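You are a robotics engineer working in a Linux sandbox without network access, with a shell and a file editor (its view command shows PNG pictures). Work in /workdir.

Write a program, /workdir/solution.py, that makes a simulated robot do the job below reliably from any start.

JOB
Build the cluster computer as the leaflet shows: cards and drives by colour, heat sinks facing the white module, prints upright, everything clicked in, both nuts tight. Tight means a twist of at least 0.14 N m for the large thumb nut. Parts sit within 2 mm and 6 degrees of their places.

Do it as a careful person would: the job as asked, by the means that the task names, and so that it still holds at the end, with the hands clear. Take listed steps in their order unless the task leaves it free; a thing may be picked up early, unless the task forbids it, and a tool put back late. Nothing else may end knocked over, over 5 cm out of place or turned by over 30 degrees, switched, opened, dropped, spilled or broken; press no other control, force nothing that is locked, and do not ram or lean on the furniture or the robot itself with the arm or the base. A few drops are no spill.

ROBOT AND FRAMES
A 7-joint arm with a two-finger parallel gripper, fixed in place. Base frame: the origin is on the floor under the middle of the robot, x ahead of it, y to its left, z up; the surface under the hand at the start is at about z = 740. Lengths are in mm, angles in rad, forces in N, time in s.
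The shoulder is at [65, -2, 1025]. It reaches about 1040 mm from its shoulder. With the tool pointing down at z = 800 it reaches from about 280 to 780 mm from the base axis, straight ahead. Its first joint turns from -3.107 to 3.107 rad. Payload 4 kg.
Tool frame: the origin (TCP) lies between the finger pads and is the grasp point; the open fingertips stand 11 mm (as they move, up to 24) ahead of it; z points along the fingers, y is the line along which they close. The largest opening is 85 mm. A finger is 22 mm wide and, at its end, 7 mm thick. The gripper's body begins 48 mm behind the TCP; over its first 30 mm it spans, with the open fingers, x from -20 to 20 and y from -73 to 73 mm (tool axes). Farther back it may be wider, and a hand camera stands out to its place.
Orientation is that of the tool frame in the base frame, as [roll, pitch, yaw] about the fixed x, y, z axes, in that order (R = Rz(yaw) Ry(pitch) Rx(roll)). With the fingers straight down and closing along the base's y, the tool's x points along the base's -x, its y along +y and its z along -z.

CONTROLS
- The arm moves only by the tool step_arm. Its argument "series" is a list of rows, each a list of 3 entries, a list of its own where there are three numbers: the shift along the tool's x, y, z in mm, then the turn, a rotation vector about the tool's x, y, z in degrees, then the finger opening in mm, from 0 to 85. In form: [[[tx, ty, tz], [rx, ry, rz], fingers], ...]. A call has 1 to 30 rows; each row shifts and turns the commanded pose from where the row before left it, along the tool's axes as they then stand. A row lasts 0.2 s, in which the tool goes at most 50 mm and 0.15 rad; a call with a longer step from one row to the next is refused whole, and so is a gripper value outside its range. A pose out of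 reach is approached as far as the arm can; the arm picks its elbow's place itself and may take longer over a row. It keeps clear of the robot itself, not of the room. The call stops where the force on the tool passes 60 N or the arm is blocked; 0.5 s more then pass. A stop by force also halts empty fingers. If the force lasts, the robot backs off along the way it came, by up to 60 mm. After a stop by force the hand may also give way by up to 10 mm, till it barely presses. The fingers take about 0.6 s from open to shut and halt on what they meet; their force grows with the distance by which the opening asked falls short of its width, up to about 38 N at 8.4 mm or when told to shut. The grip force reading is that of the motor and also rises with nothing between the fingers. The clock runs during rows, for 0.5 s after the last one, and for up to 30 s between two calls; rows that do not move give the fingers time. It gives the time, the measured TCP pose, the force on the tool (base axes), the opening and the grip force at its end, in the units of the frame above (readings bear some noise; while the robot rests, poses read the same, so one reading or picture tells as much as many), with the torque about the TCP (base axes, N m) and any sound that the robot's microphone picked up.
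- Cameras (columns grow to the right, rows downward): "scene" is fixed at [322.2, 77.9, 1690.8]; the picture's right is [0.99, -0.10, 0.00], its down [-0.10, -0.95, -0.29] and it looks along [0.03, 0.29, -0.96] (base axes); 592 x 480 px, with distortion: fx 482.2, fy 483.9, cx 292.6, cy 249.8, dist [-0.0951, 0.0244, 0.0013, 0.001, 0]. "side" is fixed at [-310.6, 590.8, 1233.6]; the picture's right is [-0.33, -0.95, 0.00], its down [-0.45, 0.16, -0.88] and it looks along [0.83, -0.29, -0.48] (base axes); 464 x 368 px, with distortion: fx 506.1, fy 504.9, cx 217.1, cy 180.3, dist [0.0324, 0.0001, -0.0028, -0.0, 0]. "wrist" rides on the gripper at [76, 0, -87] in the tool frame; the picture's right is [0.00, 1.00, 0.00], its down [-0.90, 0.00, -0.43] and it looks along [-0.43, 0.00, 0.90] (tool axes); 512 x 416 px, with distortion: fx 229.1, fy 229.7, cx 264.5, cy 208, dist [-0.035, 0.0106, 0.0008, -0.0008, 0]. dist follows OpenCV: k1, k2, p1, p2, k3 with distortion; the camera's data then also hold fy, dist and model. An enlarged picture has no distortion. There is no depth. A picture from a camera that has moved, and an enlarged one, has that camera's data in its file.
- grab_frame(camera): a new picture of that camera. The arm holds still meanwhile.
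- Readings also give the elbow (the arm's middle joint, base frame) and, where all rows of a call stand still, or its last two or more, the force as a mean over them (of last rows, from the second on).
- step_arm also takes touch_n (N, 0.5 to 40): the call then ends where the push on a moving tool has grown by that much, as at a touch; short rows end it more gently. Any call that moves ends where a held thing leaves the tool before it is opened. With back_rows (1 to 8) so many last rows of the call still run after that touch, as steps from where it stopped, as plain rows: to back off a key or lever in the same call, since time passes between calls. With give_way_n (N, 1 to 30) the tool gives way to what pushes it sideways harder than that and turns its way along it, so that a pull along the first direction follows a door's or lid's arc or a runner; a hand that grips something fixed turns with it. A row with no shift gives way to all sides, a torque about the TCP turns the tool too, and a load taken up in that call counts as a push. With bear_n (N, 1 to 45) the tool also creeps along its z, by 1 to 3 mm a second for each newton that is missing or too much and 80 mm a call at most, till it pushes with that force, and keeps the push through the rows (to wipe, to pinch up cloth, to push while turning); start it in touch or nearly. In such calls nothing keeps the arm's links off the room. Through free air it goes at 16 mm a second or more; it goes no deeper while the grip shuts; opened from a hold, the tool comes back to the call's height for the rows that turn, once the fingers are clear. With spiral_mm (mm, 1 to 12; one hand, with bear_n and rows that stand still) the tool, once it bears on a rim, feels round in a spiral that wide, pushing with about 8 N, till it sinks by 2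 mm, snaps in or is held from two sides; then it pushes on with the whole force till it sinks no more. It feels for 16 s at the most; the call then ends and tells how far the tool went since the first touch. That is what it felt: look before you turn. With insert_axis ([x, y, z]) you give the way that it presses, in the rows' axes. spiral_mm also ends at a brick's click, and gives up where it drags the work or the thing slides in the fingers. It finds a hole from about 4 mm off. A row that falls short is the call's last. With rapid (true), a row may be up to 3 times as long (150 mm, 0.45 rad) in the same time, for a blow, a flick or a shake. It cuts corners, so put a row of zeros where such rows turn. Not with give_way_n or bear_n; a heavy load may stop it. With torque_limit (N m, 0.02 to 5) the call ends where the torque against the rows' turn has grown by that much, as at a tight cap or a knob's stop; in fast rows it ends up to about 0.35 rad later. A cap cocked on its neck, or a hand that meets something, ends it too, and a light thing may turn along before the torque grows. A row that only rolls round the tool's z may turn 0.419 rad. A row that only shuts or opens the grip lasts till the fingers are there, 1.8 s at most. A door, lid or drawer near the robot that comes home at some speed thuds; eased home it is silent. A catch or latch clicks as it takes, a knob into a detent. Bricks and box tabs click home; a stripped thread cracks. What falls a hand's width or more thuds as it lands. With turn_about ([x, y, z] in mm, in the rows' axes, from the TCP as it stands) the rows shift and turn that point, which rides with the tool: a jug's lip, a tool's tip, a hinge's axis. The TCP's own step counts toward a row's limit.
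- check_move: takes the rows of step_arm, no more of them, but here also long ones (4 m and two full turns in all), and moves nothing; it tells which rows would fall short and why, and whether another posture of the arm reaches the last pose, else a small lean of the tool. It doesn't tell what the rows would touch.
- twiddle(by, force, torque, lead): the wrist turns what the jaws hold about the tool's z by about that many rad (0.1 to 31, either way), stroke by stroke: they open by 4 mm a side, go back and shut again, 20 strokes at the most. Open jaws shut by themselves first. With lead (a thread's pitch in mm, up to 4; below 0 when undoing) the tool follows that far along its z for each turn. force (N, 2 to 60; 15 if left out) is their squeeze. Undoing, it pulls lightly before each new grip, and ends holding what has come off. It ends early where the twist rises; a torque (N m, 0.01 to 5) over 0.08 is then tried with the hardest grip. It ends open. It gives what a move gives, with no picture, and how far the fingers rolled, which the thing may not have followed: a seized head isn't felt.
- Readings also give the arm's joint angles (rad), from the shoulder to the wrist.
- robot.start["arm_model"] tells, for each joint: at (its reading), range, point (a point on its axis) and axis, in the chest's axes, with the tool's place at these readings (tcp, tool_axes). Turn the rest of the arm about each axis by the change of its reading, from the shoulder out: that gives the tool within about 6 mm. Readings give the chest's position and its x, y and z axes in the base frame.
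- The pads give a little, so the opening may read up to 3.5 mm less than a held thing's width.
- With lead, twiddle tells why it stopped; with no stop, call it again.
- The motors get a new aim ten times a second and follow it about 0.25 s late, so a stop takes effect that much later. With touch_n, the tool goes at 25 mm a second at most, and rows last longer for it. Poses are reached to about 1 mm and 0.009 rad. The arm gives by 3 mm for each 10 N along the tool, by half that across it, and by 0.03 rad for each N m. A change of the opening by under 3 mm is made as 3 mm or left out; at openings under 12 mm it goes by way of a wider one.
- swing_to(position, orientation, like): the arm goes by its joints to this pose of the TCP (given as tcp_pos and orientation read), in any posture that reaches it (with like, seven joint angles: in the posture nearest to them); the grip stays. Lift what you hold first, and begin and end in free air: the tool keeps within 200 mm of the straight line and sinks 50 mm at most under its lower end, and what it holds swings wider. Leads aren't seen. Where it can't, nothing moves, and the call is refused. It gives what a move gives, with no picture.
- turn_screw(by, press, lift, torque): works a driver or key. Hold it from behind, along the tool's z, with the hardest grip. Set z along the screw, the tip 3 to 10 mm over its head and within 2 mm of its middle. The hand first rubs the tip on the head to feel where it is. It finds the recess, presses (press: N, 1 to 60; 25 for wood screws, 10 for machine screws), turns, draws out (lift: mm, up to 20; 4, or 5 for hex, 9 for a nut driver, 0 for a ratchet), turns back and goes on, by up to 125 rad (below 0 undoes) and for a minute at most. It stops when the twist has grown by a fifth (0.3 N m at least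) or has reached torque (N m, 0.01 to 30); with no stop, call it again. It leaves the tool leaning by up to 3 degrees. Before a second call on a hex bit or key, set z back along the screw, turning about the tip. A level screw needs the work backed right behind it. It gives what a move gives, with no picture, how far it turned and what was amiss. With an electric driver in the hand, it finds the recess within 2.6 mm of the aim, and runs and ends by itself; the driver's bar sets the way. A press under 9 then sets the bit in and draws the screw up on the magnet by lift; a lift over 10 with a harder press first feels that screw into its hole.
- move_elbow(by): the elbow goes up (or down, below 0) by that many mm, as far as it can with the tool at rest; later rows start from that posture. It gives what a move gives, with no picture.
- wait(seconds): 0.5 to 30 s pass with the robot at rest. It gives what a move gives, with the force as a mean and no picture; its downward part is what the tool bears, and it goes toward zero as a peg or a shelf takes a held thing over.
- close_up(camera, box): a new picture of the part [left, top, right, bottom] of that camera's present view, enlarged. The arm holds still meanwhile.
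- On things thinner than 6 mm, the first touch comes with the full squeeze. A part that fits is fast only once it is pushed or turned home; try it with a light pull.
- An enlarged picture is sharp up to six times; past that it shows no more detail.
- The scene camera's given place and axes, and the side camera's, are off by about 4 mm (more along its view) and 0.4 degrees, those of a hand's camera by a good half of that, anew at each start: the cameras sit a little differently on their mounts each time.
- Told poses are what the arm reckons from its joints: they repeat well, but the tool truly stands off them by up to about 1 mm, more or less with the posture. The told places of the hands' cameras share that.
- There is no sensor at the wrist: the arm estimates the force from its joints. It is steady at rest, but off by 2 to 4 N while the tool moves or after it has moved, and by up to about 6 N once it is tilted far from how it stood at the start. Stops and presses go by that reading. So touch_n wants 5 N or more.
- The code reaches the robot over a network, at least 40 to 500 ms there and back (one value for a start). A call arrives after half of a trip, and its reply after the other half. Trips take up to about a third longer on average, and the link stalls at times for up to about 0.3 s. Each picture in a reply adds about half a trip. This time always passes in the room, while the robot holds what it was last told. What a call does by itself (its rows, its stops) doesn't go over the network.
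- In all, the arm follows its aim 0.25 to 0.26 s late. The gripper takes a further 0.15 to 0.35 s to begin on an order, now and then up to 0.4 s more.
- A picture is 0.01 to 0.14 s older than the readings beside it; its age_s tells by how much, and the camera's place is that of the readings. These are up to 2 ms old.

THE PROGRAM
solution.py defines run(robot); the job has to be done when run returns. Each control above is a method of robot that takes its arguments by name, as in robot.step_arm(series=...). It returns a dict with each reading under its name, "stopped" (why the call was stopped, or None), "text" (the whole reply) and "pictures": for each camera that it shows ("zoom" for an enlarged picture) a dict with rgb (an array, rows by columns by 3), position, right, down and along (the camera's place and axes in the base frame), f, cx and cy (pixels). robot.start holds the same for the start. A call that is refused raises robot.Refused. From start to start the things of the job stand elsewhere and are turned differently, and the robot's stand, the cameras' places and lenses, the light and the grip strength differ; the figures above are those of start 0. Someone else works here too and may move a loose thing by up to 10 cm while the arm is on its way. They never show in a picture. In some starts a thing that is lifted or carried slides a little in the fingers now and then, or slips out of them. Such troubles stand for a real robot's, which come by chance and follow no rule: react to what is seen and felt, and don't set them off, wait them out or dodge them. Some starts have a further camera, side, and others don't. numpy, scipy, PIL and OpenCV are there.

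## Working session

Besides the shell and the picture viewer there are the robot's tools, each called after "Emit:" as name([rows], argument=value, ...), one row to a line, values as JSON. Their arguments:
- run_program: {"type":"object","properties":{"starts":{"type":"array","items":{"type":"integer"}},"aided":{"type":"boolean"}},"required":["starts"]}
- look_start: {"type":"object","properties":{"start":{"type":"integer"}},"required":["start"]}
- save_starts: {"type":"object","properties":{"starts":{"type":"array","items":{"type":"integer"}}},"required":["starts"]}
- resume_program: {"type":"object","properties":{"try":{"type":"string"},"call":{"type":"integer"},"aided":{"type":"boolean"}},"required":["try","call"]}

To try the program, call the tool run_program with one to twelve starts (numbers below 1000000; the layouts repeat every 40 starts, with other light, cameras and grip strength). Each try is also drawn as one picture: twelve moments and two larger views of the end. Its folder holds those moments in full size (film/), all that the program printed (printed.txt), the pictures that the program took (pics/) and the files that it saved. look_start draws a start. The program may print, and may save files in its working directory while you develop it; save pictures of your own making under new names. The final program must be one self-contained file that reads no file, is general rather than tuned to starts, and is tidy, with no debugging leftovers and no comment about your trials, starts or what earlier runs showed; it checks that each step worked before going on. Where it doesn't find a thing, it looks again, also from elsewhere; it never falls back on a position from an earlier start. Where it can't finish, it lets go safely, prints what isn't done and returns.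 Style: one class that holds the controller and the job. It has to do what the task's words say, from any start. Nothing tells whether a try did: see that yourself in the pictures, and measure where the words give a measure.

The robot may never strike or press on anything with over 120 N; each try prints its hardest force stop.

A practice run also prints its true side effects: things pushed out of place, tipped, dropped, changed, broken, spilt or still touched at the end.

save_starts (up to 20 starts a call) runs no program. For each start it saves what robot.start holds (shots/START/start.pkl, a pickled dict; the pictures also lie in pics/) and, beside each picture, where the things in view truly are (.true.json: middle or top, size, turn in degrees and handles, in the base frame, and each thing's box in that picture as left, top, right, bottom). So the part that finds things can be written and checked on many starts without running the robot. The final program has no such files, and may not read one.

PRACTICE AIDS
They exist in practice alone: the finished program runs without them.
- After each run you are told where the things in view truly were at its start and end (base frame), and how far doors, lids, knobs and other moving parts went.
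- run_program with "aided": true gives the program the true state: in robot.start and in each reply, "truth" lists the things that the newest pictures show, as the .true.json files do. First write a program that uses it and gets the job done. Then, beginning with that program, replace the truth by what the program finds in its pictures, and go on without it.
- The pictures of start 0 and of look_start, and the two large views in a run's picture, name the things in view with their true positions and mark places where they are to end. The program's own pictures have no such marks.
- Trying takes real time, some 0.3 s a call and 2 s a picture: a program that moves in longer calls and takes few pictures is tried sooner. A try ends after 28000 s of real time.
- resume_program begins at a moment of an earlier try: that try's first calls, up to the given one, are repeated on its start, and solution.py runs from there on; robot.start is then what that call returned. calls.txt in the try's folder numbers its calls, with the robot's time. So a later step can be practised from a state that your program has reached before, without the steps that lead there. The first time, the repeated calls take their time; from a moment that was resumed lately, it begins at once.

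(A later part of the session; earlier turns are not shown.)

View /workdir/w/m2.png

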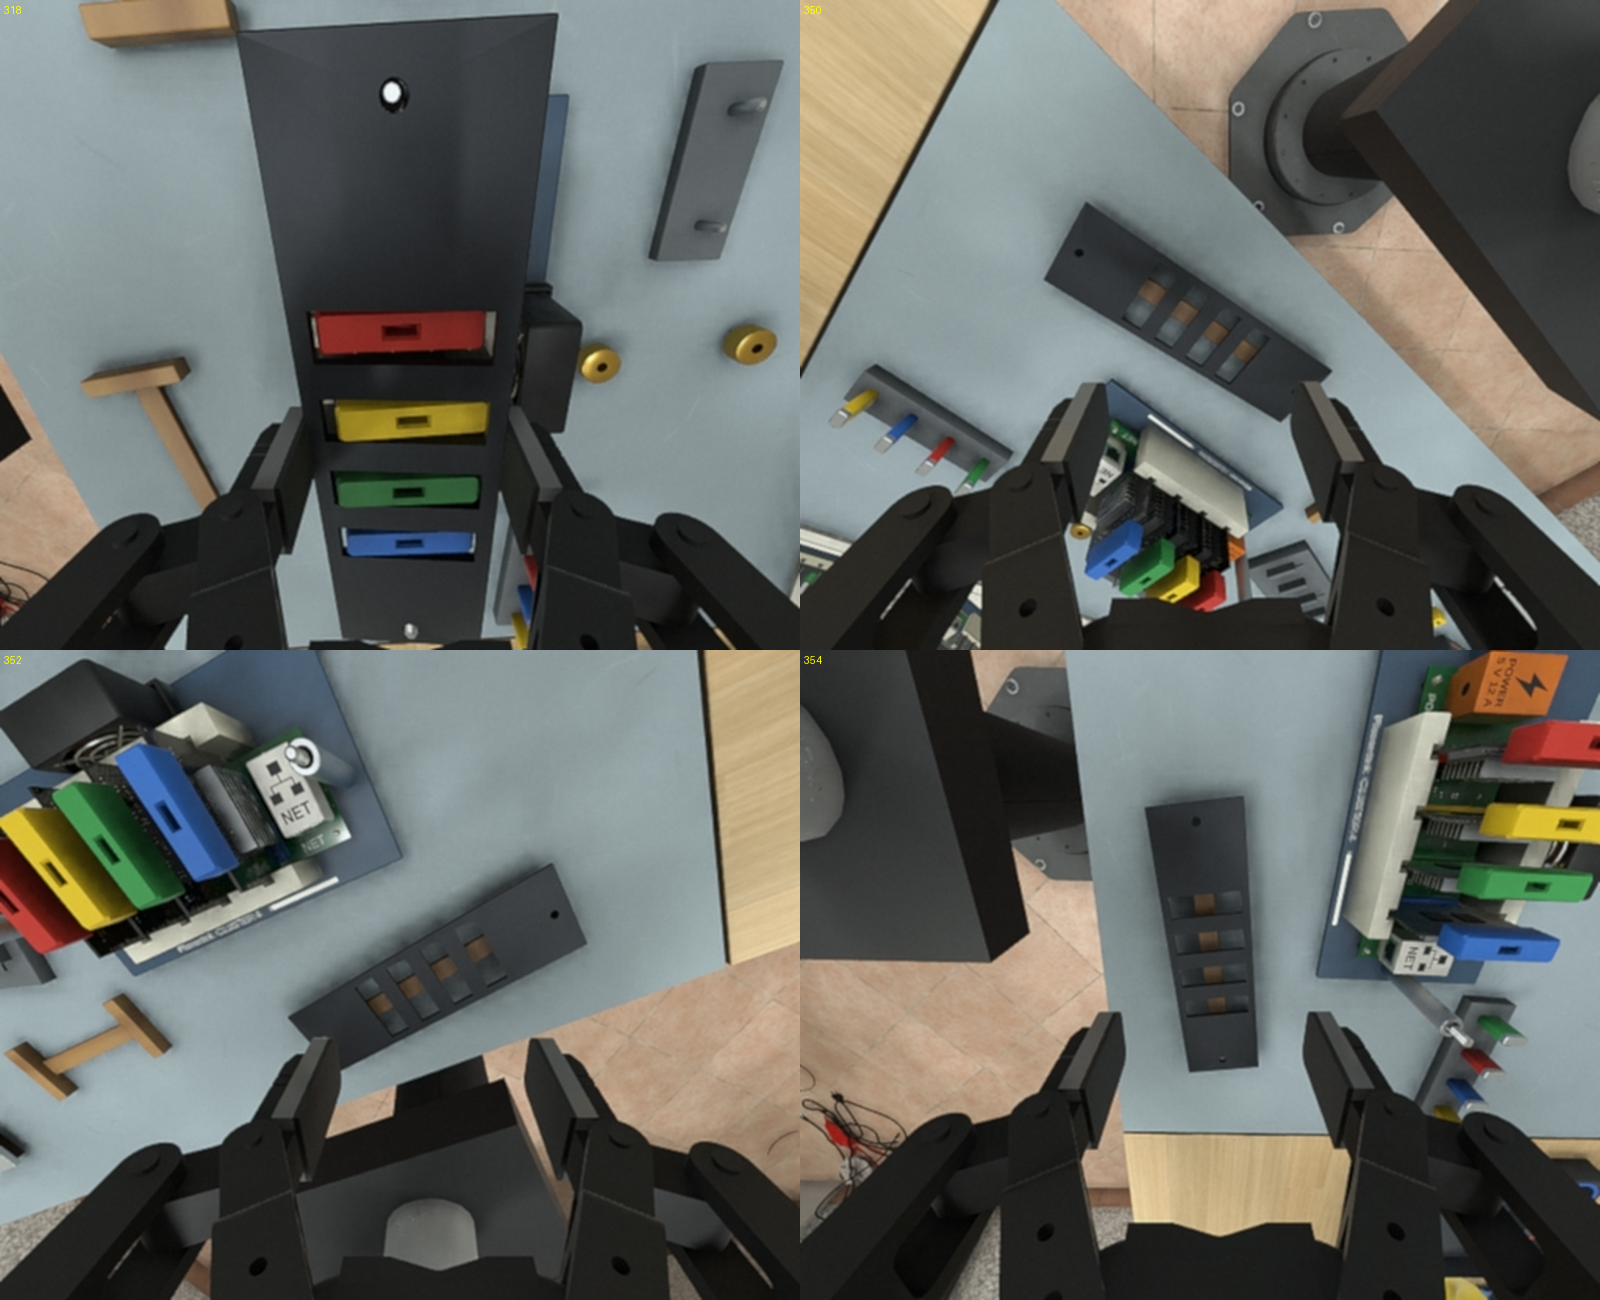

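View /workdir/w/m.png

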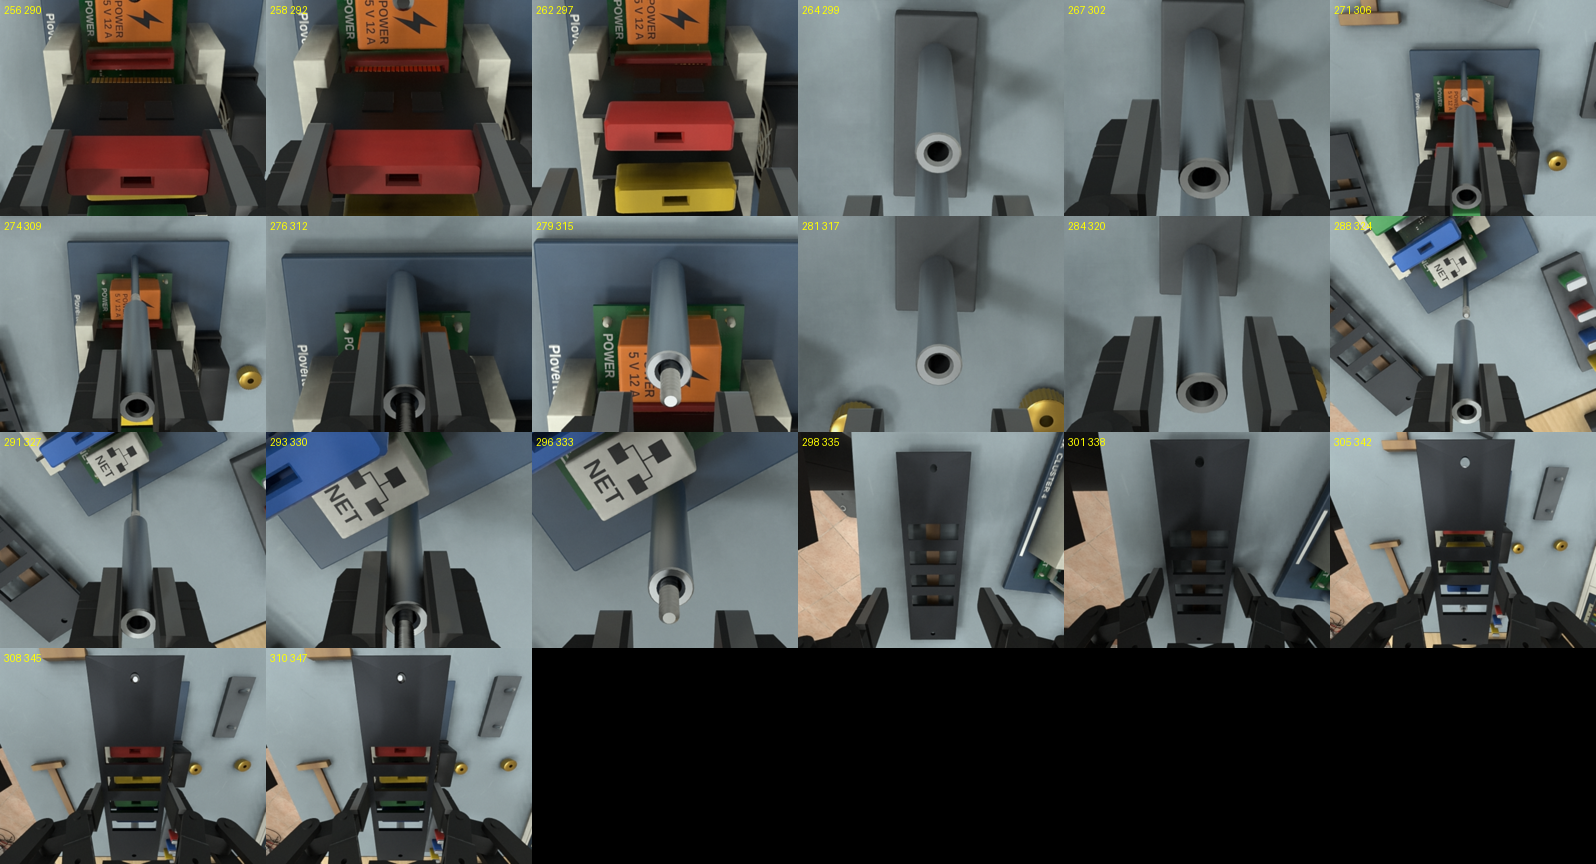

